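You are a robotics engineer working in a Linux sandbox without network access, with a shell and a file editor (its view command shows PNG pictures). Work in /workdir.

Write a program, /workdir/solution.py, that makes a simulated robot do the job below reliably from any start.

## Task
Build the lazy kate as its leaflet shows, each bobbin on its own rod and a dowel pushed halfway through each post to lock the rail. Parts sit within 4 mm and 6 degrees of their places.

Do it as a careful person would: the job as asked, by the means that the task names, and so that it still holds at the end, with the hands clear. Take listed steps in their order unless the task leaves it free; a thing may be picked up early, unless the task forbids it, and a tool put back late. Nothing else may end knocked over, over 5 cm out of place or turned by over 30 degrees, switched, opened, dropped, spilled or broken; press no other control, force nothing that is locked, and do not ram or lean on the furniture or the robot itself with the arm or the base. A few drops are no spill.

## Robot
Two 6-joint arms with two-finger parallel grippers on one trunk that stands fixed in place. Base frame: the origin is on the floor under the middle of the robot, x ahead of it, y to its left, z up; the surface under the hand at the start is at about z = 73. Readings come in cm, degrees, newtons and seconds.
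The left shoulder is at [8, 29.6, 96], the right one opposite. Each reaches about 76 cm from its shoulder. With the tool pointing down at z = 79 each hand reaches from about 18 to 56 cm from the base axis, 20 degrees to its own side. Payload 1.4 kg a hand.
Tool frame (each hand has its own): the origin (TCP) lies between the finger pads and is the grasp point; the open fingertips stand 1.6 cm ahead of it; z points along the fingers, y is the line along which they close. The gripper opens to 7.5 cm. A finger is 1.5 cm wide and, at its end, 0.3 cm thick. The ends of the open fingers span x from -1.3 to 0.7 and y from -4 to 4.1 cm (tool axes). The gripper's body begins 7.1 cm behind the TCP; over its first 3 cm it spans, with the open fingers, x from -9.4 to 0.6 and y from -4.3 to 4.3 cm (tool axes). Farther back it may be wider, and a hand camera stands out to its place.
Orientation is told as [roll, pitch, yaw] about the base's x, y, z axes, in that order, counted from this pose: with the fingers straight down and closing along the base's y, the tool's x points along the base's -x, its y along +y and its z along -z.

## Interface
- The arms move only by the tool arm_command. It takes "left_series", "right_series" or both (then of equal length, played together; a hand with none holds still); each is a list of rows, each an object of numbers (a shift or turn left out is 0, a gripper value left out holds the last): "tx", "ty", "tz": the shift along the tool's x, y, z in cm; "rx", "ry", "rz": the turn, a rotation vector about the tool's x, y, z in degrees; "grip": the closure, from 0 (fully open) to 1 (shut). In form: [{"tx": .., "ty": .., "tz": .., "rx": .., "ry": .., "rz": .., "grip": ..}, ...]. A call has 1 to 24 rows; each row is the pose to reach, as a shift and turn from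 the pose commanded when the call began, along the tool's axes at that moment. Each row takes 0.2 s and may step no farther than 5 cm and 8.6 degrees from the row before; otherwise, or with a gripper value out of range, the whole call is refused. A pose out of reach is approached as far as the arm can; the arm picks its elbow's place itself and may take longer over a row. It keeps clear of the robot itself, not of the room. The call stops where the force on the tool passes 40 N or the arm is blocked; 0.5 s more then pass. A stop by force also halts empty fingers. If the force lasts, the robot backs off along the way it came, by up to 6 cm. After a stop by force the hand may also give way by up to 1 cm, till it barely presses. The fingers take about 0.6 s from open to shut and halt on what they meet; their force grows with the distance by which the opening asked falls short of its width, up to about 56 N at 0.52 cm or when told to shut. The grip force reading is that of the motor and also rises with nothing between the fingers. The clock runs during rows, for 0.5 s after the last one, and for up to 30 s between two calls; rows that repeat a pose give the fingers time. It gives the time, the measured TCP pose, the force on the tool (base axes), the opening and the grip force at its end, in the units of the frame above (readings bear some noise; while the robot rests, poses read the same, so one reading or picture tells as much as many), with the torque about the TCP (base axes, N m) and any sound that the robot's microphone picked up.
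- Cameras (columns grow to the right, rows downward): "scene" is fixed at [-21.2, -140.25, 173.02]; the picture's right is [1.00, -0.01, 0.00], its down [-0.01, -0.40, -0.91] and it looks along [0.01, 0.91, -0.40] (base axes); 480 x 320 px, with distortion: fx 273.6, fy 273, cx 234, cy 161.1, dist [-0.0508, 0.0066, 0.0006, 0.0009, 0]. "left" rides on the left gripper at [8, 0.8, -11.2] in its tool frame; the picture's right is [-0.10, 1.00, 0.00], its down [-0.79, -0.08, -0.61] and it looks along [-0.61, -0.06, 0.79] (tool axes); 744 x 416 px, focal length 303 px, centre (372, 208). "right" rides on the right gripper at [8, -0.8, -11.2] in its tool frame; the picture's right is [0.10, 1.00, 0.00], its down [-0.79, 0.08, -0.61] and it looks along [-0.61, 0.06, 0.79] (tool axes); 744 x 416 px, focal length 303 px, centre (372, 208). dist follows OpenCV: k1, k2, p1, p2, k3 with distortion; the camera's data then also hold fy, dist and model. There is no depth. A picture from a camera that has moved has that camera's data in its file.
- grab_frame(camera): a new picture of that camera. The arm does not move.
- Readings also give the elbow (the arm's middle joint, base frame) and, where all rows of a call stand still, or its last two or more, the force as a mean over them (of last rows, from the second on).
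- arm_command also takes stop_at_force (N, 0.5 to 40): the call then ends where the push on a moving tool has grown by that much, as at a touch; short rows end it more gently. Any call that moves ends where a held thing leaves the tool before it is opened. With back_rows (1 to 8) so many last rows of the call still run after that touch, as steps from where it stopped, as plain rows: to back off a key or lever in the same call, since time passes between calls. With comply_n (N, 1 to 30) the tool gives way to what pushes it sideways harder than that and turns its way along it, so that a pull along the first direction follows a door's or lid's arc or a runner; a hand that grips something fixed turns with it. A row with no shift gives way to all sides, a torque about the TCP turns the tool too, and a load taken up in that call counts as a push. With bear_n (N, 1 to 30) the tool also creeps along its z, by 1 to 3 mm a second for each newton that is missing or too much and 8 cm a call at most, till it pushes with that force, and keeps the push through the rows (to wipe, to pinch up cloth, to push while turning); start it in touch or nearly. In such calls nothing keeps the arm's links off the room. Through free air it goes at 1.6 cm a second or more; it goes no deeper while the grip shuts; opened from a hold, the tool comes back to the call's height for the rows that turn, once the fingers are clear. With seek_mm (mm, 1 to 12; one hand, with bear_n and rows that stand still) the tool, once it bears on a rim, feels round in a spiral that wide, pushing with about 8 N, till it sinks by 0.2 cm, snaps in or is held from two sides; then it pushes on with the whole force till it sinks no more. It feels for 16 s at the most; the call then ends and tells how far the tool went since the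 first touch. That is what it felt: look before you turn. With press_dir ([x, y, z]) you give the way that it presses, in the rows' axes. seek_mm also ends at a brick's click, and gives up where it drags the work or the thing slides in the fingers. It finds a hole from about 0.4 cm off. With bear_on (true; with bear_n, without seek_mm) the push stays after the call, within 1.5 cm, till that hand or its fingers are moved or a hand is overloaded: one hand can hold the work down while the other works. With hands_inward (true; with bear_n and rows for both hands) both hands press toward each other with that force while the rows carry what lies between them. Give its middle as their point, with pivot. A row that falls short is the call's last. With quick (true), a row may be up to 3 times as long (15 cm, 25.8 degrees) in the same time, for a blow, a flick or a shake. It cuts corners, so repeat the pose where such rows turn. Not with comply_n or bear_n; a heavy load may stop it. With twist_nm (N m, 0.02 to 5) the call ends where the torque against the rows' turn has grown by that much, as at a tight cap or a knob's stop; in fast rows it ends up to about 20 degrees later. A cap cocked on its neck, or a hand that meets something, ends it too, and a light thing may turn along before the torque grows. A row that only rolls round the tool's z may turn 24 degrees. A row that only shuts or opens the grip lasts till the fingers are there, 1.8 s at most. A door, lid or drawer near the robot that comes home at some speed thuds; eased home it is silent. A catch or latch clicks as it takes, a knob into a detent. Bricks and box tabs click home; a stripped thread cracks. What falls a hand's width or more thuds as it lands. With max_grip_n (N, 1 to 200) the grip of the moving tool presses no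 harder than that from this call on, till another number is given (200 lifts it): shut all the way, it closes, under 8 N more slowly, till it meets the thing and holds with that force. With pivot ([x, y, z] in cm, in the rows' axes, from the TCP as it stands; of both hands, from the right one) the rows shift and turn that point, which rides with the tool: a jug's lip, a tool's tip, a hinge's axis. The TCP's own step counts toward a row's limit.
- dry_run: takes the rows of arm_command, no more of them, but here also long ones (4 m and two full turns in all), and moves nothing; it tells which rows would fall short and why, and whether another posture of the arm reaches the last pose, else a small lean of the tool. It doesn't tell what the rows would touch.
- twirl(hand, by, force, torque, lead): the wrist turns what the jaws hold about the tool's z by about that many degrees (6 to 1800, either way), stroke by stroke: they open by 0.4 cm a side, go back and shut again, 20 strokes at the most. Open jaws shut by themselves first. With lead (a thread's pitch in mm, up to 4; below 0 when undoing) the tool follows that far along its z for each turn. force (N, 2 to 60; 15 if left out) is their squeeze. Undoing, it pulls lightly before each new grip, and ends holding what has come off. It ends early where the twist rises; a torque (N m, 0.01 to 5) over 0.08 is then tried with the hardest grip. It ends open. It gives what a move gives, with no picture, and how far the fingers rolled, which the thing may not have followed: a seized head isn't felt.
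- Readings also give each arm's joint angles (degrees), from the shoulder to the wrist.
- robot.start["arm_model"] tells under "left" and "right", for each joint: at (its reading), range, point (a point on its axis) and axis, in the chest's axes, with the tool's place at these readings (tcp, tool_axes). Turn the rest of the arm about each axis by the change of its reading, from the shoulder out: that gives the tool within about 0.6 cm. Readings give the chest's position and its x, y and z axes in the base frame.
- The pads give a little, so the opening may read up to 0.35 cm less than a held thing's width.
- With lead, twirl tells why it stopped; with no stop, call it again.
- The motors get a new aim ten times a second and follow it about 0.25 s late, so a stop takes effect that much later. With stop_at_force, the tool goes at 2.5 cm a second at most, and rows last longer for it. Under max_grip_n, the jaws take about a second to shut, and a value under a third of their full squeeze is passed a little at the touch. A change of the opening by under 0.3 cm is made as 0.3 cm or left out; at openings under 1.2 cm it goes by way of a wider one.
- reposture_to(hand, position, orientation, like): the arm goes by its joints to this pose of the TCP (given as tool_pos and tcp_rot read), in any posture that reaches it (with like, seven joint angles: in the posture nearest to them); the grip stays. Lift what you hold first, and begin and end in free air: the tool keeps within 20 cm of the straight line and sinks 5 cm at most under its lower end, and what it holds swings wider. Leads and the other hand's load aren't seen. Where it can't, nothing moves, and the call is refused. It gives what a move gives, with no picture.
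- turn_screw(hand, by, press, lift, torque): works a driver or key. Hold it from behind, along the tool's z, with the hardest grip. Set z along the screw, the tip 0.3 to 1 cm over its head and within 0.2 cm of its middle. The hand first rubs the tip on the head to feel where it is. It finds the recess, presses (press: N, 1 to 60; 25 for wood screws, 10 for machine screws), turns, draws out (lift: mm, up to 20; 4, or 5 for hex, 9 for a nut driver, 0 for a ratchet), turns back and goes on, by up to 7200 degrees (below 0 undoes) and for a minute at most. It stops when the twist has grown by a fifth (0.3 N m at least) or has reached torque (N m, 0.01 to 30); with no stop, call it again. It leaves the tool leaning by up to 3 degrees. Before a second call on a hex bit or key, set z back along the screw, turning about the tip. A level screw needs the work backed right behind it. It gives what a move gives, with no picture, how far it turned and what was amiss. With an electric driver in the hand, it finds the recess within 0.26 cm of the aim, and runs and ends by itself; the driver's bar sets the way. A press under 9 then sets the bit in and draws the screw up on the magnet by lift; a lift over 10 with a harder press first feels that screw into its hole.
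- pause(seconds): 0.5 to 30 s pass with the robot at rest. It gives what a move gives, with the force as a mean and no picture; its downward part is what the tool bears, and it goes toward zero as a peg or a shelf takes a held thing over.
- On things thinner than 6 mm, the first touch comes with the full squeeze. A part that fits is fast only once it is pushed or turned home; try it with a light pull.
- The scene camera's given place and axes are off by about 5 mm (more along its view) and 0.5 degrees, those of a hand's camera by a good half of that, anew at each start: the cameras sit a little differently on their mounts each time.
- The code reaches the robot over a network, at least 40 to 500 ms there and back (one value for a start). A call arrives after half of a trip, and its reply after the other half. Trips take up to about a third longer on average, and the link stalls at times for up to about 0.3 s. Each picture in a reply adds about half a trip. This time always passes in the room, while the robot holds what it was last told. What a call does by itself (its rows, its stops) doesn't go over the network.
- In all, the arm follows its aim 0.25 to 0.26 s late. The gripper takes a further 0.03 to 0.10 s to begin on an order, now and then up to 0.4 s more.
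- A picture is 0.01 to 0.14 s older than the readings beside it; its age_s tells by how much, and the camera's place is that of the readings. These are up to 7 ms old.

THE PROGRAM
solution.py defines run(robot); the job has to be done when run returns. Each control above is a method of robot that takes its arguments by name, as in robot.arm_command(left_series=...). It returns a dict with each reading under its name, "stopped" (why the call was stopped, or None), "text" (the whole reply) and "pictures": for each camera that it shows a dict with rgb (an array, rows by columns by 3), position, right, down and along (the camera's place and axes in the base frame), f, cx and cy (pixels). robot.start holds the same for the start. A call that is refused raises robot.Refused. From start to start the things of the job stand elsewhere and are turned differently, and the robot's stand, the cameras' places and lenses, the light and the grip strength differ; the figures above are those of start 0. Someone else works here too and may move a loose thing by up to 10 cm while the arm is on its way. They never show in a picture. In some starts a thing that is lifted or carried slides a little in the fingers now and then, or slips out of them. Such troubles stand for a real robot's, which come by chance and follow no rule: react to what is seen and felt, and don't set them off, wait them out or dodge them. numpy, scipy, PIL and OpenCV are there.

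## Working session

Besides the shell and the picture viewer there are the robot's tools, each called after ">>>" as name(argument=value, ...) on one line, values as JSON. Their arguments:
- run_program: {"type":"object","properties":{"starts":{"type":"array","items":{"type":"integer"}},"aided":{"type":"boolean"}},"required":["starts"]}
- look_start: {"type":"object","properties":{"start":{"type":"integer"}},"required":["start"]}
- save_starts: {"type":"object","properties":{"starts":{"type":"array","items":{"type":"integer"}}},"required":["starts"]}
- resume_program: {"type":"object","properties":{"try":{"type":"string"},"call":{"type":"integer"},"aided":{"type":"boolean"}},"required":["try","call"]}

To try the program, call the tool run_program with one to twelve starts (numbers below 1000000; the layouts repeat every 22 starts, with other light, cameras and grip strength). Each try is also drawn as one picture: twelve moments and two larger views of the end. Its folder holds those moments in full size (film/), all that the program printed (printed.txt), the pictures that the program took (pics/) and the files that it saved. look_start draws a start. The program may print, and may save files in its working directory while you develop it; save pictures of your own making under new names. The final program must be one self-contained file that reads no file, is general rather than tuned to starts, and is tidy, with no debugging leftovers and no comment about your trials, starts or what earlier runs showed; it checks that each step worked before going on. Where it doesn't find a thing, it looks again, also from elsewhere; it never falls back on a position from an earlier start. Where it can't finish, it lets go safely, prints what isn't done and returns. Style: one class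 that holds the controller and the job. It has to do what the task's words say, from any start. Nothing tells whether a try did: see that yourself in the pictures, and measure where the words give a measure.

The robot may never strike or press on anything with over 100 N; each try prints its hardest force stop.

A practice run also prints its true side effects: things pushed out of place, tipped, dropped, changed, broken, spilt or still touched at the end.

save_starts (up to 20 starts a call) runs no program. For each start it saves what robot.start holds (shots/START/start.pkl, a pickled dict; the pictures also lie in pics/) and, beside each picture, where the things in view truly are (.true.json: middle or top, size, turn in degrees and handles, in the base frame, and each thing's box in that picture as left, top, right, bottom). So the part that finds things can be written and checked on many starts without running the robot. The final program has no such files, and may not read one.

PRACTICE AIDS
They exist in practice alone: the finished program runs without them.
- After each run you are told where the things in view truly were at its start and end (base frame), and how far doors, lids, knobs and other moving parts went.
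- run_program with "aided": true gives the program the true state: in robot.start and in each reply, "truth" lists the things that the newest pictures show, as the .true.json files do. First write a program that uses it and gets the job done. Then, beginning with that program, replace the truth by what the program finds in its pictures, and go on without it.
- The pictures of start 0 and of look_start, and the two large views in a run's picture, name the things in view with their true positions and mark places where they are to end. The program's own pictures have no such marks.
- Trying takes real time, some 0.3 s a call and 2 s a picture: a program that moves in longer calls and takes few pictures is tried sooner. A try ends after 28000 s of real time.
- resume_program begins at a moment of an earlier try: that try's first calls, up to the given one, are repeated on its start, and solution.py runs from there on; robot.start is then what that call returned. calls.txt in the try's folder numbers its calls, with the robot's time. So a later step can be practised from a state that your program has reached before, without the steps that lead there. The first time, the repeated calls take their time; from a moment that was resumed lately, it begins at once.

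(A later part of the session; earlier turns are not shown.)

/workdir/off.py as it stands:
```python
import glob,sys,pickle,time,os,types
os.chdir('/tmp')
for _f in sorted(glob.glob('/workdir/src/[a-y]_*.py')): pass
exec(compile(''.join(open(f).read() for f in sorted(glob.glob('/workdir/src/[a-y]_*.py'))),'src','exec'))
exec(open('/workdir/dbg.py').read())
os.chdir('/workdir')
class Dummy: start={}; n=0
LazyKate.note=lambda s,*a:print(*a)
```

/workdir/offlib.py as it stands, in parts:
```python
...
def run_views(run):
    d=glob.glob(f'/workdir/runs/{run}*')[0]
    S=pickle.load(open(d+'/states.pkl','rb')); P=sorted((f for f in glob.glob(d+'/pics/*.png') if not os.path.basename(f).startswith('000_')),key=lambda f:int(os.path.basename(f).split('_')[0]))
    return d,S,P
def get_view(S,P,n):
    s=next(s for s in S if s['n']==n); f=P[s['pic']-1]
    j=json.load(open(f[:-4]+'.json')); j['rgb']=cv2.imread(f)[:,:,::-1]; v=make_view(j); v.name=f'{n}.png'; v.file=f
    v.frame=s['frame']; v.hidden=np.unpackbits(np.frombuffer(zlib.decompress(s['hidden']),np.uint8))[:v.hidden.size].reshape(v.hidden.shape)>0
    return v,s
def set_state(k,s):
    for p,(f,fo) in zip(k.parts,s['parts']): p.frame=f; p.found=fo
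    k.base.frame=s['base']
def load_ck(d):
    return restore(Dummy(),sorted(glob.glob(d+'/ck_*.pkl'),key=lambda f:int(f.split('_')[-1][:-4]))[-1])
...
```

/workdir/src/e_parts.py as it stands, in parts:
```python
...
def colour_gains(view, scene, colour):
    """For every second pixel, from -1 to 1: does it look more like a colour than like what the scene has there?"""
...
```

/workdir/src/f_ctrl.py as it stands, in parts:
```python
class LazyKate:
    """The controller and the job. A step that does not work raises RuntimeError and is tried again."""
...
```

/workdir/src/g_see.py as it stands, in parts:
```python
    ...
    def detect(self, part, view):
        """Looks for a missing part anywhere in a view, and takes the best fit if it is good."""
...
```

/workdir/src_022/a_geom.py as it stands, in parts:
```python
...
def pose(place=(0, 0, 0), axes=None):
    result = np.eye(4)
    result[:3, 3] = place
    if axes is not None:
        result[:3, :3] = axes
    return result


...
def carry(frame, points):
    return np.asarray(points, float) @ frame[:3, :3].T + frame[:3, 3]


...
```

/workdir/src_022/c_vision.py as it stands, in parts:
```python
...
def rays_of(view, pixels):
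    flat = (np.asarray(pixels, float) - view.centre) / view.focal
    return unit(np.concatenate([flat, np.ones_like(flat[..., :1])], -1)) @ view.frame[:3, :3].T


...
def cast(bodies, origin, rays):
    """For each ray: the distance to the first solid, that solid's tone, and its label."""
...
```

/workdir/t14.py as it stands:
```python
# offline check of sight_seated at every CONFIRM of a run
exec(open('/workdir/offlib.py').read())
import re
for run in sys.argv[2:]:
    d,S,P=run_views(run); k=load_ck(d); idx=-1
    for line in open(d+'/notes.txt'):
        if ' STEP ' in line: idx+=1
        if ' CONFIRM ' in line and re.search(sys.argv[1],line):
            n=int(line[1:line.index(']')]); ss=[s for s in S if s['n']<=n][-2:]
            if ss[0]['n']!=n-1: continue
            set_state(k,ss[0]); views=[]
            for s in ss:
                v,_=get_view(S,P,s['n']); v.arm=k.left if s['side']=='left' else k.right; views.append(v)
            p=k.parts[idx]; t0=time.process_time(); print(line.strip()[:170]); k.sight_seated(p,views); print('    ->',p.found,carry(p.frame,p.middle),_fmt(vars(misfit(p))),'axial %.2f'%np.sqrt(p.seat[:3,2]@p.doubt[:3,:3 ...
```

```bash
cd /workdir && python t14.py dowel 022_start0 022_start2 022_start10
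```

```text
[433] CONFIRM dowel True height=2.60 aside=0.14 angle=1.68 est [ -1.38 -12.9   15.17] true [ -1.1 -12.9  15.1] tilt 23 axial 0.09
seated dowel [(0.69, 80, 2.58), (0.37, 57, 0.12), (0.66, 80, 2.54)]
    -> True [ -1.38 -12.9   15.17] height=2.75 aside=0.25 angle=1.69 axial 0.09 0.4s
[442] CONFIRM dowel True height=1.87 aside=0.23 angle=4.60 est [ -0.6  -12.97  15.09] true [ -0.6 -13.   15.1] tilt 23 axial 0.01
seated dowel [(0.89, 104, 1.81), (0.89, 109, 1.81), (0.89, 109, 1.81)]
    -> True [ -0.6  -12.97  15.09] height=1.82 aside=0.24 angle=4.64 axial 0.01 0.5s
[449] CONFIRM dowel True height=1.17 aside=0.20 angle=5.54 est [  0.09 -12.98  15.15] true [  0.1 -13.   15.2] tilt 23 axial 0.01
seated dowel [(0.89, 107, 1.13), (0.86, 107, 1.12), (0.88, 107, 1.13)]
    -> True [  0.09 -12.98  15.15] height=1.19 aside=0.20 angle=5.54 axial 0.01 0.5s
[455] CONFIRM dowel True height=0.91 aside=0.18 angle=6.43 est [  0.37 -12.99  15.18] true [  0.4 -13.   15.2] tilt 23 axial 0.01
seated dowel [(0.86, 106, 0.85), (0.86, 107, 0.85), (0.91, 107, 0.86)]
    -> True [  0.37 -12.99  15.18] height=0.89 aside=0.18 angle=6.31 axial 0.01 0.5s
[461] CONFIRM dowel True height=0.25 aside=0.15 angle=4.38 est [  1.03 -12.94  15.19] true [  1.  -12.9  15.2] tilt 23 axial 0.02
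seated dowel [(0.84, 104, 0.18), (0.84, 105, 0.17), (0.84, 105, 0.18)]
    -> True [  1.03 -12.94  15.19] height=0.24 aside=0.14 angle=4.19 axial 0.01 0.5s
[466] CONFIRM dowel True height=0.11 aside=0.12 angle=5.06 est [  1.19 -12.94  15.19] true [  1.2 -12.9  15.2] tilt 23 axial 0.01
seated dowel [(0.95, 105, 0.03), (0.88, 105, 0.0), (0.93, 106, 0.03)]
    -> True [  1.19 -12.93  15.18] height=0.10 aside=0.16 angle=5.27 axial 0.01 0.5s
[498] CONFIRM dowel True height=2.04 aside=0.23 angle=2.99 est [-0.81 12.67 15.08] true [-0.8 12.7 15.1] tilt 13 axial 0.02
seated dowel [(0.94, 96, 2.01), (0.35, 69, -0.17), (0.94, 96, 2.0)]
    -> True [-0.81 12.67 15.08] height=2.05 aside=0.21 angle=2.98 axial 0.02 0.4s
[516] CONFIRM dowel True height=0.34 aside=0.08 angle=3.73 est [ 0.92 12.75 15.23] true [ 0.9 12.7 15.2] tilt 0 axial 0.02
seated dowel [(0.75, 71, 0.29), (0.86, 72, 0.34), (0.9, 70, 0.34)]
    -> True [ 0.87 12.72 15.19] height=0.39 aside=0.10 angle=4.37 axial 0.02 0.4s
[521] CONFIRM dowel True height=-0.01 aside=0.07 angle=3.69 est [ 1.26 12.73 15.23] true [ 1.3 12.7 15.2] tilt 0 axial 0.02
seated dowel [(0.84, 69, -0.06), (0.94, 69, -0.02), (0.93, 71, -0.02)]
    -> True [ 1.23 12.71 15.2 ] height=0.03 aside=0.11 angle=4.32 axial 0.02 0.4s
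[558] CONFIRM dowel True height=2.24 aside=0.33 angle=2.62 est [ -1.03 -12.81  14.98] true [ -1.1 -12.8  15.1] tilt 22 axial 0.03
seated dowel [(0.85, 68, 2.23), (0.42, 69, -0.13), (0.86, 69, 2.23)]
    -> True [ -1.03 -12.81  14.98] height=2.33 aside=0.32 angle=2.65 axial 0.03 0.4s
[576] CONFIRM dowel True height=0.14 aside=0.08 angle=3.72 est [  1.11 -12.92  15.24] true [  1.  -12.9  15.2] tilt 23 axial 0.03
seated dowel [(0.81, 68, 0.1), (0.96, 67, 0.15), (0.93, 68, 0.14)]
    -> True [  1.06 -12.9   15.21] height=0.18 aside=0.17 angle=4.94 axial 0.02 0.4s
[527] CONFIRM dowel True height=2.15 aside=0.22 angle=2.46 est [ -0.79 -12.78  15.07] true [ -0.9 -12.8  15.1] tilt 12 axial 0.03
seated dowel [(0.87, 82, 2.0), (0.85, 82, 1.95), (0.9, 83, 1.99)]
    -> True [ -0.8  -12.78  15.07] height=2.16 aside=0.22 angle=2.42 axial 0.03 0.4s
[535] CONFIRM dowel True height=1.38 aside=0.31 angle=3.69 est [ -0.13 -12.78  15.02] true [ -0.2 -12.9  15.2] tilt 7 axial 0.03
seated dowel [(0.76, 76, 1.41), (0.72, 78, 1.41), (0.75, 77, 1.42)]
    -> True [ -0.2  -12.88  15.16] height=1.55 aside=0.15 angle=3.81 axial 0.02 0.4s
[542] CONFIRM dowel True height=0.86 aside=0.16 angle=5.31 est [  0.38 -12.87  15.15] true [  0.3 -12.9  15.2] tilt 5 axial 0.02
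seated dowel [(0.91, 67, 0.83), (0.91, 67, 0.84), (0.91, 67, 0.84)]
    -> True [  0.38 -12.87  15.15] height=0.87 aside=0.16 angle=5.31 axial 0.02 0.4s
[548] CONFIRM dowel True height=0.74 aside=0.13 angle=5.81 est [  0.53 -12.93  15.2 ] true [  0.5 -12.9  15.2] tilt 4 axial 0.02
seated dowel [(0.9, 73, 0.68), (0.9, 73, 0.69), (0.9, 73, 0.68)]
    -> True [  0.53 -12.93  15.2 ] height=0.71 aside=0.13 angle=5.81 axial 0.02 0.4s
[553] CONFIRM dowel True height=0.19 aside=0.08 angle=5.19 est [  1.09 -12.91  15.23] true [  1.1 -12.9  15.2] tilt 0 axial 0.02
seated dowel [(0.86, 72, 0.13), (0.83, 70, 0.1), (0.88, 72, 0.13)]
    -> True [  1.09 -12.91  15.23] height=0.19 aside=0.09 angle=5.18 axial 0.02 0.4s
[558] CONFIRM dowel True height=-0.41 aside=0.10 angle=4.72 est [  1.69 -12.87  15.22] true [  1.9 -12.8  15.2] tilt 0 axial 0.10
seated dowel [(0.73, 66, -0.48), (0.82, 67, -0.54), (0.83, 64, -0.78)]
    -> True [  1.75 -12.9   15.28] height=-0.47 aside=0.04 angle=3.70 axial 0.07 0.4s
[566] CONFIRM dowel True height=-0.19 aside=0.21 angle=4.88 est [  1.48 -12.84  15.14] true [  1.5 -12.8  15.2] tilt 0 axial 0.01
seated dowel [(0.92, 84, -0.27), (0.91, 85, -0.27), (0.92, 84, -0.27)]
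    -> True [  1.48 -12.84  15.14] height=-0.20 aside=0.19 angle=4.88 axial 0.01 0.4s
[571] CONFIRM dowel True height=-0.09 aside=0.20 angle=4.80 est [  1.4  -12.86  15.15] true [  1.4 -12.8  15.2] tilt 0 axial 0.01
seated dowel [(0.95, 92, -0.19), (0.95, 92, -0.19), (0.95, 92, -0.19)]
    -> True [  1.4  -12.86  15.15] height=-0.11 aside=0.21 angle=4.80 axial 0.01 0.5s
[600] CONFIRM dowel True height=2.04 aside=0.33 angle=3.20 est [-0.79 12.82 14.97] true [-0.9 12.8 15.1] tilt 29 axial 0.02
seated dowel [(0.69, 95, 1.99), (0.66, 94, 1.98), (0.7, 94, 1.99)]
    -> True [-0.79 12.82 14.97] height=2.05 aside=0.31 angle=3.24 axial 0.02 0.5s
[609] CONFIRM dowel True height=0.27 aside=0.11 angle=3.84 est [ 0.98 12.84 15.21] true [-0.2 12.9 15.2] tilt 23 axial 0.04
seated dowel [(0.47, 100, 0.25), (0.5, 101, 0.22), (0.84, 105, 1.45)]
    -> True [-0.24 12.87 15.14] height=1.49 aside=0.17 angle=5.16 axial 0.02 0.5s
[614] CONFIRM dowel True height=-0.03 aside=0.03 angle=6.26 est [ 1.28 12.8  15.27] true [ 0.4 12.9 15.2] tilt 23 axial 0.04
seated dowel [(0.58, 99, -0.07), (0.45, 102, 0.07), (0.9, 104, 0.85)]
    -> True [ 0.37 12.87 15.19] height=0.89 aside=0.15 angle=6.52 axial 0.01 0.5s
[630] CONFIRM dowel True height=0.17 aside=0.01 angle=6.46 est [ 1.06 12.8  15.3 ] true [ 0.4 12.9 15.2] tilt 23 axial 0.05
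seated dowel [(0.55, 96, 0.16), (0.48, 98, 0.36), (0.65, 102, 0.86)]
    -> True [ 0.36 12.87 15.24] height=0.89 aside=0.15 angle=6.16 axial 0.02 0.5s
[638] CONFIRM dowel True height=0.23 aside=0.08 angle=6.40 est [ 1.05 12.81 15.24] true [ 0.4 12.9 15.2] tilt 23 axial 0.05
seated dowel [(0.6, 101, 0.17), (0.89, 104, 0.81), (0.89, 104, 0.81)]
    -> True [ 0.41 12.86 15.19] height=0.82 aside=0.12 angle=6.35 axial 0.01 0.5s
[643] CONFIRM dowel True height=0.07 aside=0.06 angle=6.13 est [ 1.21 12.8  15.25] true [ 0.5 12.9 15.2] tilt 23 axial 0.05
seated dowel [(0.62, 99, 0.01), (0.63, 99, 0.01), (0.92, 102, 0.77)]
    -> True [ 0.45 12.86 15.19] height=0.83 aside=0.15 angle=6.07 axial 0.01 0.5s
[650] CONFIRM dowel True height=0.08 aside=0.10 angle=4.01 est [ 1.19 12.82 15.21] true [ 1.2 12.8 15.2] tilt 23 axial 0.01
seated dowel [(0.88, 101, 0.02), (0.89, 101, 0.02), (0.9, 101, 0.02)]
    -> True [ 1.19 12.82 15.21] height=0.09 aside=0.10 angle=3.83 axial 0.02 0.5s
```

```bash
cd /workdir && cat > t10.py <<'E'
exec(open('/workdir/offlib.py').read())
d,S,P=run_views(sys.argv[1]); k=load_ck(d)
LazyKate.note=lambda s,*a:print('    ',*a)
for n in list(map(int,sys.argv[3:])) or [s['n'] for s in S][:30]:
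    v,s=get_view(S,P,n); set_state(k,s); v.arm=k.left if s['side']=='left' else k.right
    print(n,v.frame[:3,3]); t0=time.process_time()
    for p in k.parts:
        if p.name in ('rail','peg') or 'bobbin' in p.name:
          if sys.argv[2] in p.name+'*':
            f,fo=p.frame,p.found; p.found=False; p.frame=pose((0,50,0)); k.detect(p,v); print('  =>',p.name,p.found,carry(p.frame,p.middle)); p.frame,p.found=f,fo
    print('   t %.1f'%(time.process_time()-t0))
E
grep -E "detect|anchor" runs/022_start10*/notes.txt | awk -F'[][]' '$2<=93' | cut -c1-150 | awk '!/detect/ || $6>0.5' | head -120; cat runs/022_start10*/printed.txt | head -60
```

```text
[4] anchor left 0.93 316 [ 0.23 -1.38  0.57  1.26  1.61  1.27]
[6] anchor right 0.9 338 [ 0.96 -1.09  0.44  1.65  1.44  0.1 ]
[8] anchor right 0.91 353 [ 0.1   0.01  0.01  0.14 -0.44 -0.08]
[8] detect yellow bobbin 0.8 100 24.5 [12.66  8.23  5.03] [-0.05  0.31 -1.28]
[8] detect yellow bobbin 0.14 97 -39.9 [12.97  5.86  2.77] [ 0.33 -0.11  4.32]
[8] detect yellow bobbin 0.12 99 -43.1 [14.05  9.3   2.88] [ -0.07  -0.4  -10.54]
[8] detect blue bobbin 0.9 124 42.7 [ 13.93 -28.14   5.05] [0.   0.1  0.01]
[8] detect blue bobbin 0.17 122 -46.2 [ 12.46 -28.2    2.78] [ 0.   -0.06  2.32]
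[8] detect blue bobbin 0.12 122 -53.8 [ 12.31 -27.92   2.78] [-0.09 -1.15  6.48]
[8] detect peg 0.93 29 10.3 [  2.97 -44.21   1.48] [-0.14 -0.49 -0.01]
[8] detect peg 0.66 29 3.0 [  3.94 -44.61   0.21] [0.02 0.04 4.45]
[8] detect peg 0.67 30 3.4 [  3.95 -44.61   0.22] [ 0.02  0.05 -3.29]
[10] anchor left 1.0 178 [ 0.68 -0.46  0.86 -0.62 -0.77 -0.07]
[10] detect yellow bobbin 0.32 200 -46.9 [13.66  7.67  4.91] [-0.   -0.61 -0.  ]
[10] detect yellow bobbin 0.09 190 -86.8 [13.09  7.94  2.75] [-0.01  0.19  1.63]
[10] detect yellow bobbin 0.14 175 -72.0 [12.08  8.34  2.74] [ 0.12  0.5  -3.44]
[12] anchor left 0.99 268 [ 0.05  0.07 -0.09  0.3  -0.03 -0.13]
[12] detect yellow bobbin 0.09 184 -85.4 [13.04  9.02  2.8 ] [-0.07 -0.08 -1.19]
[12] detect yellow bobbin 0.08 177 -84.0 [12.41  7.58  2.82] [ 0.23 -0.39  0.59]
[12] detect yellow bobbin 0.39 192 -33.0 [14.13  8.2   4.95] [-0.78 -0.51  0.32]
[14] anchor left 0.89 378 [-0.01  0.04 -0.03  0.09  0.1  -0.11]
[14] detect red bobbin 0.66 35 2.2 [-13.71 -46.17   4.07] [ 0.99 -0.31 -0.09]
[14] detect red bobbin 0.35 46 -9.7 [-12.42 -40.46   2.75] [ 0.21 -0.11 -7.46]
[14] detect red bobbin 0.08 49 -23.2 [-13.57 -47.35   1.87] [-0.09 -0.17  1.85]
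[16] anchor right 0.82 197 [ 0.13 -0.48 -0.06  0.91 -1.02 -0.1 ]
[16] detect red bobbin 0.88 196 63.6 [-13.87 -43.48   5.02] [ 0.39 -0.03  1.46]
[16] detect red bobbin 0.88 199 65.2 [-13.85 -43.4    4.95] [ 0.24  0.07 -3.78]
[16] detect red bobbin 0.88 195 64.3 [-13.85 -43.43   4.97] [ 0.32 -0.   -7.83]
[16] detect red bobbin 0.16 194 -75.1 [-13.96 -43.46   2.86] [ 0.23 -0.07  1.66]
[16] detect red bobbin 0.16 195 -77.2 [-13.91 -43.74   1.85] [-0.64  0.13 -1.53]
[16] detect red bobbin 0.16 196 -77.1 [-14.04 -43.74   1.9 ] [-0.16  0.06  1.63]
[16] detect red bobbin 0.16 196 -76.8 [-14.04 -43.75   1.88] [-0.   -0.    1.69]
[18] anchor left 0.92 345 [-0.04  0.   -0.08 -0.43 -0.04  0.33]
[20] anchor right 0.85 324 [ 0.25  0.11  1.03 -0.43 -0.75  0.21]
[20] detect yellow bobbin 0.82 93 24.4 [12.79  8.36  4.97] [ 0.3  -0.11 -0.04]
[20] detect yellow bobbin 0.2 99 -36.4 [14.69 12.48  2.85] [ 1.11  0.61 -1.54]
[20] detect yellow bobbin 0.16 100 -40.6 [11.67 13.08  2.86] [ 0.78 -0.78 -5.68]
[22] anchor left 0.99 197 [ 0.04 -0.18 -0.02 -0.07 -0.08 -0.11]
[22] detect yellow bobbin 0.13 189 -82.2 [12.18  8.33  2.78] [-0.31 -1.47 -1.96]
[22] detect yellow bobbin 0.14 200 -84.0 [13.57  9.22  2.77] [ 1.15  0.66 -0.17]
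[22] detect yellow bobbin 0.29 204 -53.2 [14.03  7.85  4.87] [-0.11 -0.66 -4.7 ]
[24] anchor left 0.83 365 [-0.09  0.07 -0.05 -0.04  0.24  0.19]
[24] detect yellow bobbin 0.66 32 3.0 [12.85  8.34  4.98] [-0.05  0.25 -0.  ]
[24] detect yellow bobbin 0.53 38 -1.9 [15.67 11.04  2.79] [ 0.42 -0.52 -1.24]
[24] detect yellow bobbin 0.41 29 -5.6 [15.5   9.3   2.83] [ 0.3  -1.04 -3.55]
[26] anchor left 0.74 152 [-0.18 -0.06 -0.1   0.02 -0.22 -0.02]
[26] detect yellow bobbin 0.22 203 -68.4 [14.04  8.19  5.14] [0.09 1.17 2.91]
[26] detect yellow bobbin 0.06 199 -97.7 [14.06  7.85  2.86] [-0.02  0.14 -0.1 ]
[26] detect yellow bobbin 0.07 199 -99.5 [15.29  8.44  2.8 ] [ 0.9  -2.56 -0.85]
[27] anchor right 0.85 324 [ 0.08 -0.03  0.08 -0.13  0.11  0.  ]
[27] detect yellow bobbin 0.81 94 24.0 [12.8   8.38  4.99] [ 0.14 -0.14 -0.05]
[27] detect yellow bobbin 0.22 99 -34.2 [14.71 12.6   2.83] [ 1.01  0.55 -1.43]
[27] detect yellow bobbin 0.15 103 -43.9 [11.74 12.97  2.84] [ 1.11 -1.03 -3.14]
[28] anchor left 0.78 152 [-0.15 -0.1  -0.11 -0.   -0.25  0.17]
[28] detect yellow bobbin 0.27 202 -59.4 [13.61  8.29  5.2 ] [ 0.11  1.56 -1.84]
[28] detect yellow bobbin 0.15 198 -80.4 [13.46  8.22  2.83] [ 0.03  0.36 -5.03]
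[28] detect yellow bobbin 0.06 201 -97.7 [13.94  8.04  2.76] [-0.01  0.09 -0.57]
[30] anchor left 0.68 279 [-0.21 -0.16 -0.02 -0.05  0.12  0.16]
[32] anchor right 0.9 291 [ 0.15  0.43 -0.21  0.03 -0.49  0.17]
[32] detect yellow bobbin 0.67 45 4.6 [13.74  9.83  5.17] [-0.43  0.02  0.52]
[32] detect yellow bobbin 0.18 91 -34.7 [12.73  5.44  2.87] [ 0.45 -0.02  7.04]
[32] detect yellow bobbin 0.23 53 -17.3 [14.13  7.05  2.69] [-0.03 -0.08  1.67]
[34] anchor left 0.99 182 [ 0.05  0.09  0.05 -0.   -0.03  0.17]
[34] detect yellow bobbin 0.32 206 -48.9 [13.73  7.89  5.02] [-0.33 -0.21 -0.01]
[34] detect yellow bobbin 0.12 201 -87.7 [13.01  8.08  2.88] [-0.03 -0.74 -2.34]
[34] detect yellow bobbin 0.07 202 -97.8 [13.58  8.41  2.68] [-0.22  1.14  1.29]
[36] anchor right 0.76 343 [ 0.07 -0.2   0.32 -0.07  0.26 -0.13]
[38] anchor left 0.95 409 [ 0.03 -0.09 -0.03  0.1   0.03 -0.05]
[38] detect yellow bobbin 0.57 81 -1.6 [13.61  7.94  5.  ] [-1.66 -1.2   0.07]
[38] detect yellow bobbin 0.16 119 -47.8 [11.8   8.69  2.79] [-0.38 -0.84 -5.06]
[38] detect yellow bobbin 0.24 115 -35.4 [11.31  9.21  2.75] [-0.06 -0.1   0.43]
[40] anchor left 0.94 263 [ 0.04  0.04 -0.04 -0.04 -0.14 -0.21]
[40] detect yellow bobbin 0.29 48 -12.9 [11.29  9.91  2.72] [-0.29 -0.08  5.93]
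[40] detect yellow bobbin 0.24 66 -20.9 [12.5   9.46  2.82] [-0.4  -0.01  1.79]
[40] detect yellow bobbin 0.67 54 5.6 [13.02  8.44  4.92] [ 0.28 -0.4  -0.  ]
[42] anchor left 0.74 140 [ 0.01  0.16 -0.07  0.05  0.1   0.11]
[42] detect yellow bobbin 0.23 202 -67.1 [14.2   8.21  5.05] [-1.66  1.15  0.02]
[42] detect yellow bobbin 0.06 202 -99.9 [14.23  8.22  2.81] [ 0.27 -1.16  3.77]
[42] detect yellow bobbin 0.05 200 -100.5 [14.92  8.42  2.8 ] [-0.12  0.31  6.06]
[44] anchor right 1.0 89 [ 0.06 -0.03  0.03 -0.01  0.19 -0.11]
[46] anchor left 0.78 257 [ 0.2   0.21 -0.01  0.22  0.11  0.09]
[48] anchor left 0.93 195 [ 0.13 -0.    0.03  0.13  0.12  0.13]
[48] detect yellow bobbin 0.34 161 -37.4 [13.61  7.99  4.95] [-0.76 -2.45 -0.28]
[48] detect yellow bobbin 0.19 155 -56.4 [13.18  8.31  2.84] [-0.47 -0.59  2.82]
[48] detect yellow bobbin 0.09 161 -74.2 [12.92  8.01  2.81] [ 0.15  0.38 -1.9 ]
[50] anchor left 0.92 348 [-0.01 -0.05  0.01  0.04  0.12 -0.14]
[50] detect yellow bobbin 0.36 45 -8.9 [11.2  11.82  2.77] [-0.06 -0.04  2.01]
[50] detect yellow bobbin 0.72 43 6.4 [12.73  8.49  4.96] [0.64 0.01 0.03]
[50] detect yellow bobbin 0.45 38 -4.7 [14.92  9.89  2.78] [ 0.33 -0.39 -3.45]
[52] anchor left 1.0 197 [ 0.04 -0.    0.01  0.01 -0.06  0.07]
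[52] detect yellow bobbin 0.06 200 -97.7 [12.76  8.14  2.8 ] [-0.02 -0.45 -2.99]
[52] detect yellow bobbin 0.32 204 -47.8 [13.87  7.9   4.91] [ 0.12 -0.35 -1.89]
[52] detect yellow bobbin 0.14 200 -81.2 [13.69  9.14  2.77] [ 0.11  0.06 -0.63]
[54] anchor right 0.91 44 [ 0.07  0.02 -0.01  0.12 -0.18  0.35]
[56] anchor right 0.96 297 [ 0.11 -0.08  0.18  0.23 -0.28 -0.01]
[56] detect yellow bobbin 0.18 122 -46.6 [10.54  8.68  2.71] [-0.3  -0.96  2.43]
[56] detect yellow bobbin 0.22 129 -43.5 [8.97 4.94 2.84] [-0.68  0.82  0.35]
[56] detect yellow bobbin 0.67 129 14.1 [12.94  8.45  4.97] [ 0.38 -0.52 -2.66]
[58] anchor right 0.9 300 [ 0.13 -0.15 -0.01  0.34  0.09  0.1 ]
[60] anchor right 0.89 400 [ 0.09  0.   -0.04  0.13 -0.26  0.11]
[60] detect rail 0.98 189 60.6 [-14.06  -4.61   1.25] [  2.76 -14.03   0.57]
[60] detect rail 0.99 189 79.9 [-14.    -4.56   1.18] [-2.03 -0.42  0.49]
[60] detect rail 0.59 150 4.6 [-11.79  -9.28   0.96] [-0.52 -1.14  1.73]
[60] detect rail 0.98 188 59.1 [-13.99  -4.55   1.16] [-7.03 13.25  0.25]
[62] anchor right 0.85 325 [ 0.12 -0.1  -0.01 -0.11  0.03 -0.1 ]
[62] detect rail 0.99 240 84.6 [-14.02  -4.57   1.21] [  2.8  -13.99   0.61]
[62] detect rail 0.99 240 102.7 [-14.01  -4.57   1.2 ] [-2.19 -0.39  0.35]
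[62] detect rail 0.99 240 83.5 [-14.    -4.57   1.2 ] [-7.15 13.17  0.08]
[65] anchor left 0.95 241 [-0.03 -0.06  0.07 -0.16 -0.1  -0.09]
[67] anchor left 0.97 209 [-0.04 -0.08  0.01 -0.05  0.07 -0.13]
[71] anchor left 0.98 161 [ 0.02 -0.04  0.03 -0.02  0.04  0.01]
[76] anchor left 0.99 86 [ 0.05 -0.05 -0.01  0.01  0.02 -0.16]
[77] anchor right 0.95 270 [ 0.06  0.18 -0.05  0.23 -0.03 -0.04]
[79] anchor left 0.99 109 [ 0.08  0.04 -0.02 -0.04  0.09 -0.03]
[80] anchor right 0.95 265 [ 0.04  0.08 -0.03  0.04  0.09 -0.02]
[82] anchor left 0.96 114 [ 0.01 -0.05  0.16 -0.16 -0.25 -0.15]
[83] anchor right 0.94 260 [ 0.01  0.06 -0.01  0.02  0.05 -0.01]
[85] anchor left 0.88 143 [-0.    0.01  0.02  0.01 -0.07 -0.2 ]
[86] anchor right 0.93 228 [-0.02  0.07 -0.04  0.02 -0.02 -0.06]
[88] anchor left 0.95 134 [ 0.04  0.02  0.01 -0.   -0.08 -0.08]
The lazy kate is built.
calls 729 real 1008 cpu 116
```

```bash
cd /workdir && cat > /tmp/t.py <<'E'
exec(open('/workdir/offlib.py').read())
d,S,P=run_views('022_start10'); k=load_ck(d); ims=[]
for n in (14,18,20,58):
    v,s=get_view(S,P,n); set_state(k,s); p=k.parts[11]; p.found=False
    g=colour_gains(v,k.scene,'pine'); g=cv2.resize(g,(744,416),interpolation=cv2.INTER_NEAREST)
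    im=np.stack([np.clip(g,0,1)*255,np.clip(-g,0,1)*100,0*g],-1)
    ims.append(np.hstack([v.rgb,im]))
cv2.imwrite('v/m.png',np.vstack(ims)[:,:,::-1])
E
python /tmp/t.py
```

```text
[ WARN:0@0.649] global loadsave.cpp:1063 imwrite_ Unsupported depth image for selected encoder is fallbacked to CV_8U.
```

View /workdir/v/m.png

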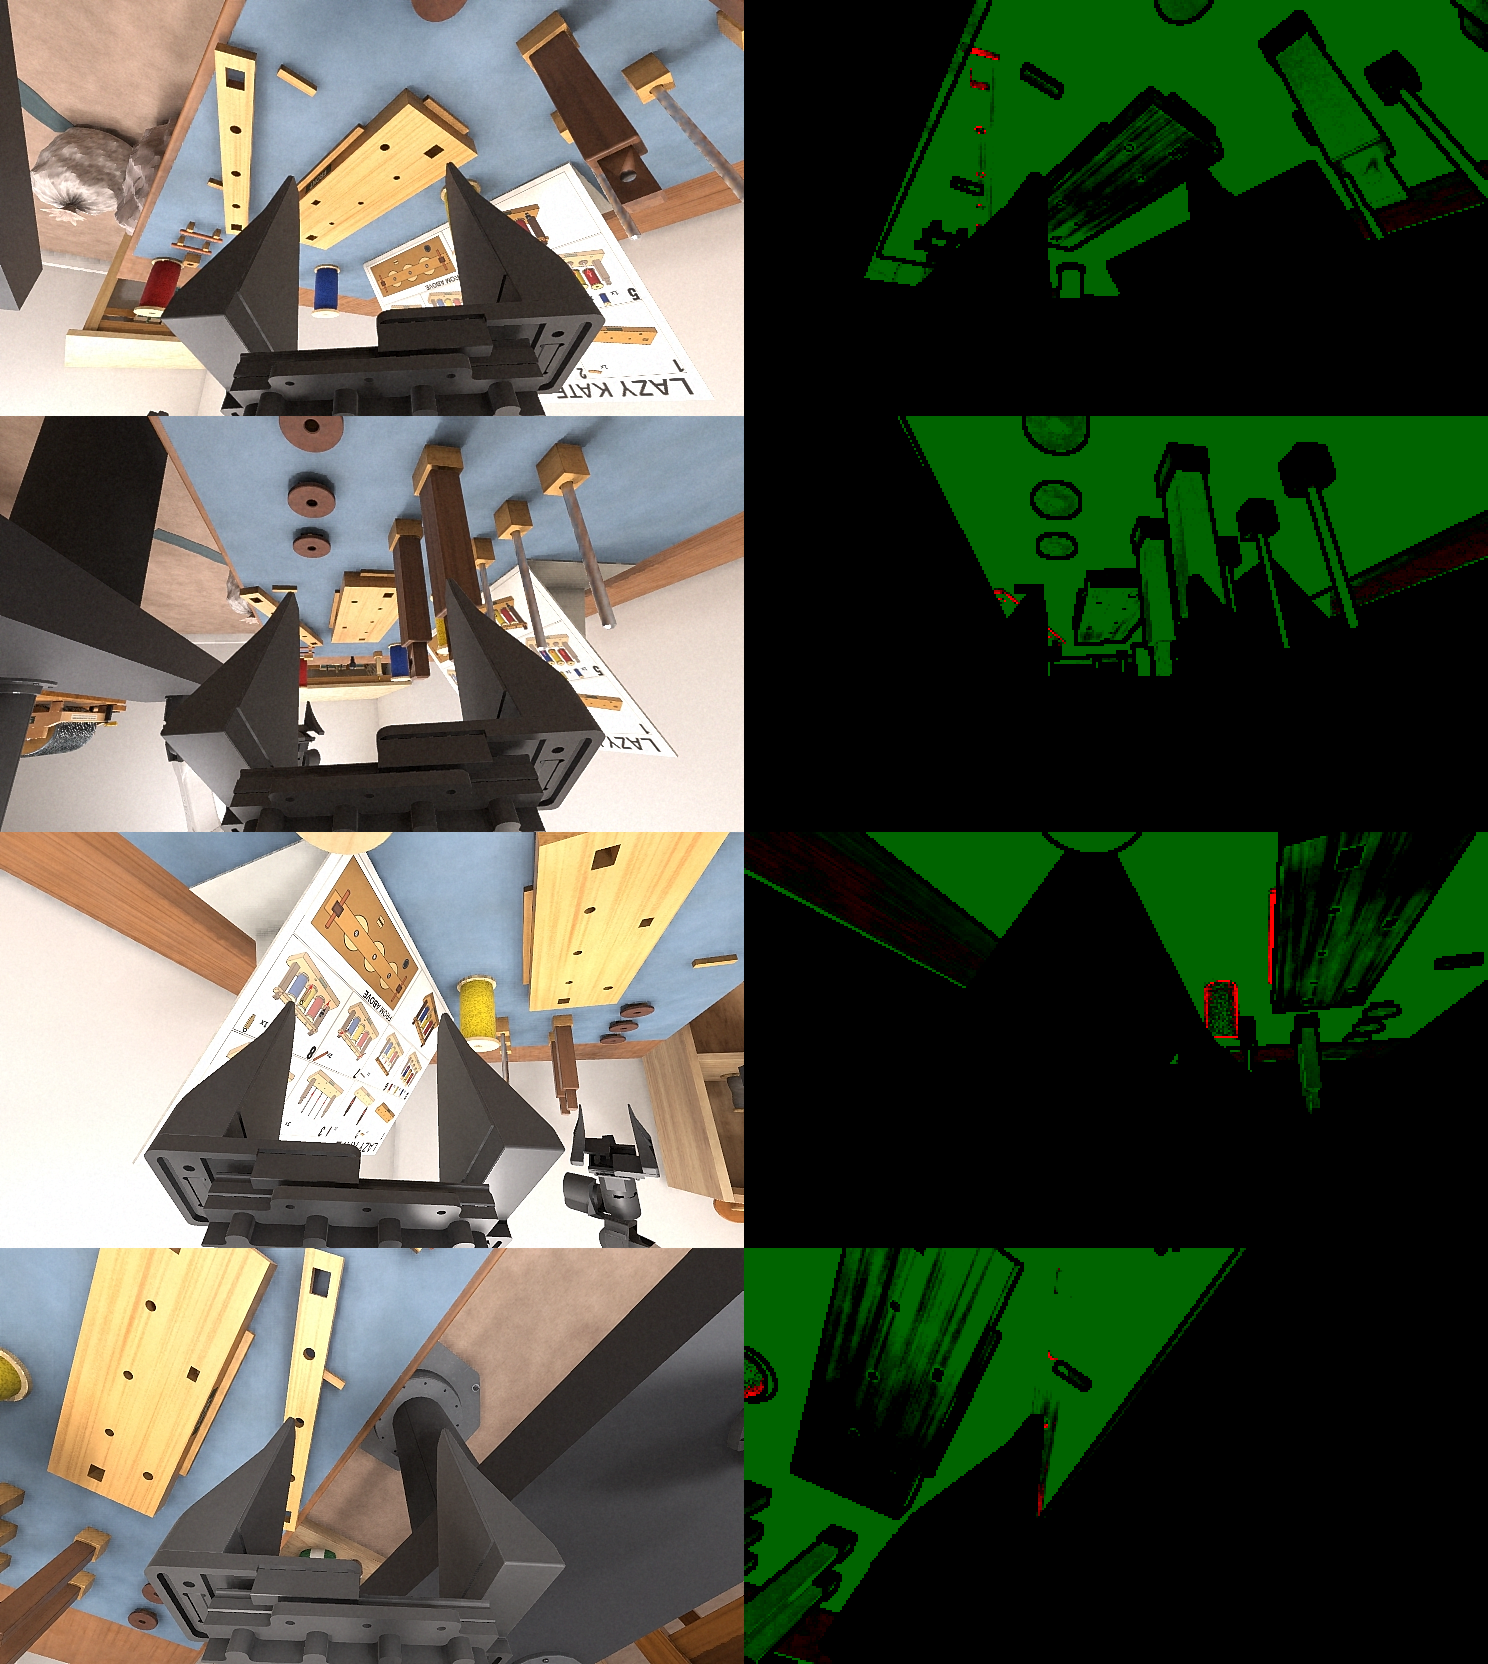

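```bash
cd /workdir && cat > /tmp/t.py <<'E'
exec(open('/workdir/offlib.py').read())
for run in ('022_start0','022_start2','022_start10'):
    d,S,P=run_views(run); k=load_ck(d)
    fin=[s for s in S if all(f for _,f in s['parts'])][0]
    for s in S[:40:3]:
        v,_=get_view(S,P,s['n']); set_state(k,fin)
        if s['n']>fin['n']+40: break
        px=4*np.indices((104,186))[::-1].reshape(2,-1).T
        r,t,o=cast(k.scene,v.frame[:3,3],rays_of(v,px)); ok=~v.hidden[px[:,1],px[:,0]]; rgb=v.rgb[px[:,1],px[:,0]]
        out=''
        for nm,lab in (('mat',0),('base',100),('table',200),('rail',1500),('yel',1201),('blue',1301),('red',1401),('peg',1802)):
            m=ok&(o==lab)
            if m.sum()>8: out+=f' {nm}{np.median(rgb[m],0).astype(int).tolist()}'
        print(run[4:],s['n'],s['side'][0],out)
E
python /tmp/t.py
```

```text
start0 8 r  mat[121, 134, 142] base[223, 168, 97] table[159, 107, 68] yel[194, 161, 41] blue[52, 65, 115] red[136, 37, 32] peg[67, 69, 67]
start0 14 l  mat[122, 134, 139] base[238, 197, 126] table[165, 112, 73] rail[207, 151, 88] blue[45, 60, 116] peg[90, 73, 54]
start0 21 l  mat[129, 141, 147] base[254, 198, 121] table[170, 115, 73] yel[142, 112, 34] red[117, 33, 27]
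start0 30 r  mat[113, 124, 131] base[204, 148, 84] table[146, 98, 64] rail[202, 149, 85] yel[195, 158, 35] blue[60, 74, 135] red[138, 59, 52]
start0 35 l  mat[125, 136, 142] base[226, 167, 95] table[188, 134, 94] yel[191, 153, 29] blue[42, 55, 101] red[147, 37, 30]
start0 39 r  mat[113, 124, 132] base[197, 142, 81] table[145, 98, 64] rail[196, 142, 82] yel[196, 158, 35] blue[61, 75, 135] red[136, 60, 53]
start0 47 l  mat[120, 131, 137] base[247, 186, 109] table[157, 103, 64]
start0 57 l  mat[119, 130, 135] base[227, 170, 99] table[156, 107, 72] yel[161, 128, 22] red[123, 44, 30]
start2 8 r  mat[105, 125, 142] base[194, 148, 88] table[143, 100, 68] rail[192, 149, 91] yel[207, 181, 41] blue[38, 56, 106] red[125, 41, 39] peg[56, 57, 51]
start2 14 l  mat[112, 131, 144] base[234, 181, 108] table[130, 89, 59] rail[198, 150, 89] blue[35, 47, 89] peg[50, 48, 45]
start2 21 l  mat[109, 126, 138] base[246, 193, 119] table[138, 97, 67] blue[28, 41, 81]
start2 31 r  mat[86, 101, 114] base[139, 105, 67] table[123, 91, 67] rail[189, 147, 93] blue[24, 38, 79] red[96, 41, 40] peg[39, 39, 40]
start2 36 l  mat[117, 137, 150] base[197, 148, 86] table[187, 141, 104] blue[26, 37, 66] peg[72, 47, 31]
start2 40 r  mat[94, 111, 125] base[135, 101, 65] table[135, 100, 75] rail[203, 161, 101] blue[27, 42, 87] red[108, 63, 49] peg[46, 45, 46]
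start2 48 l  mat[100, 116, 127] base[217, 166, 99] table[124, 84, 54] blue[25, 35, 71]
start10 8 r  mat[147, 168, 189] base[254, 198, 121] table[189, 130, 89] rail[253, 215, 141] yel[192, 158, 40] blue[43, 62, 128] peg[87, 76, 75]
start10 14 l  mat[149, 165, 181] base[254, 212, 134] table[187, 133, 103] rail[254, 231, 159] blue[41, 56, 110] red[107, 25, 22]
start10 20 r  mat[154, 175, 194] base[255, 225, 141] table[194, 133, 91] yel[217, 184, 49]
start10 26 l  mat[136, 153, 168] base[255, 216, 145] table[173, 118, 82] yel[161, 123, 32] blue[31, 44, 88]
start10 30 l  mat[145, 160, 177] base[252, 214, 144] table[188, 128, 87]
start10 36 r  mat[136, 155, 174] base[251, 195, 124] table[172, 118, 80] rail[144, 107, 91] yel[180, 149, 35] blue[43, 60, 124]
start10 42 l  mat[129, 144, 159] base[254, 204, 134] table[161, 109, 77] yel[144, 112, 29] blue[34, 47, 96]
start10 48 l  mat[113, 127, 142] base[241, 179, 111] table[145, 95, 62] yel[127, 99, 22]
start10 54 r  mat[157, 178, 200] table[193, 134, 93] red[165, 62, 60] peg[93, 94, 97]
start10 60 r  mat[133, 151, 170] base[252, 203, 126] table[159, 109, 76] rail[252, 200, 124] yel[160, 126, 28]
start10 67 l  mat[116, 130, 144] base[234, 174, 107] table[156, 105, 74] yel[125, 95, 14]
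start10 77 r  mat[131, 150, 169] base[181, 134, 90] table[183, 133, 100] rail[216, 164, 106] yel[181, 150, 35] blue[42, 60, 119]
start10 82 l  mat[128, 144, 160] base[230, 168, 100] table[178, 128, 95] yel[160, 125, 22] blue[27, 41, 88]
start10 86 r  mat[125, 143, 161] base[146, 110, 75] table[171, 124, 93] rail[195, 148, 96] yel[176, 146, 33] blue[39, 56, 113]
```

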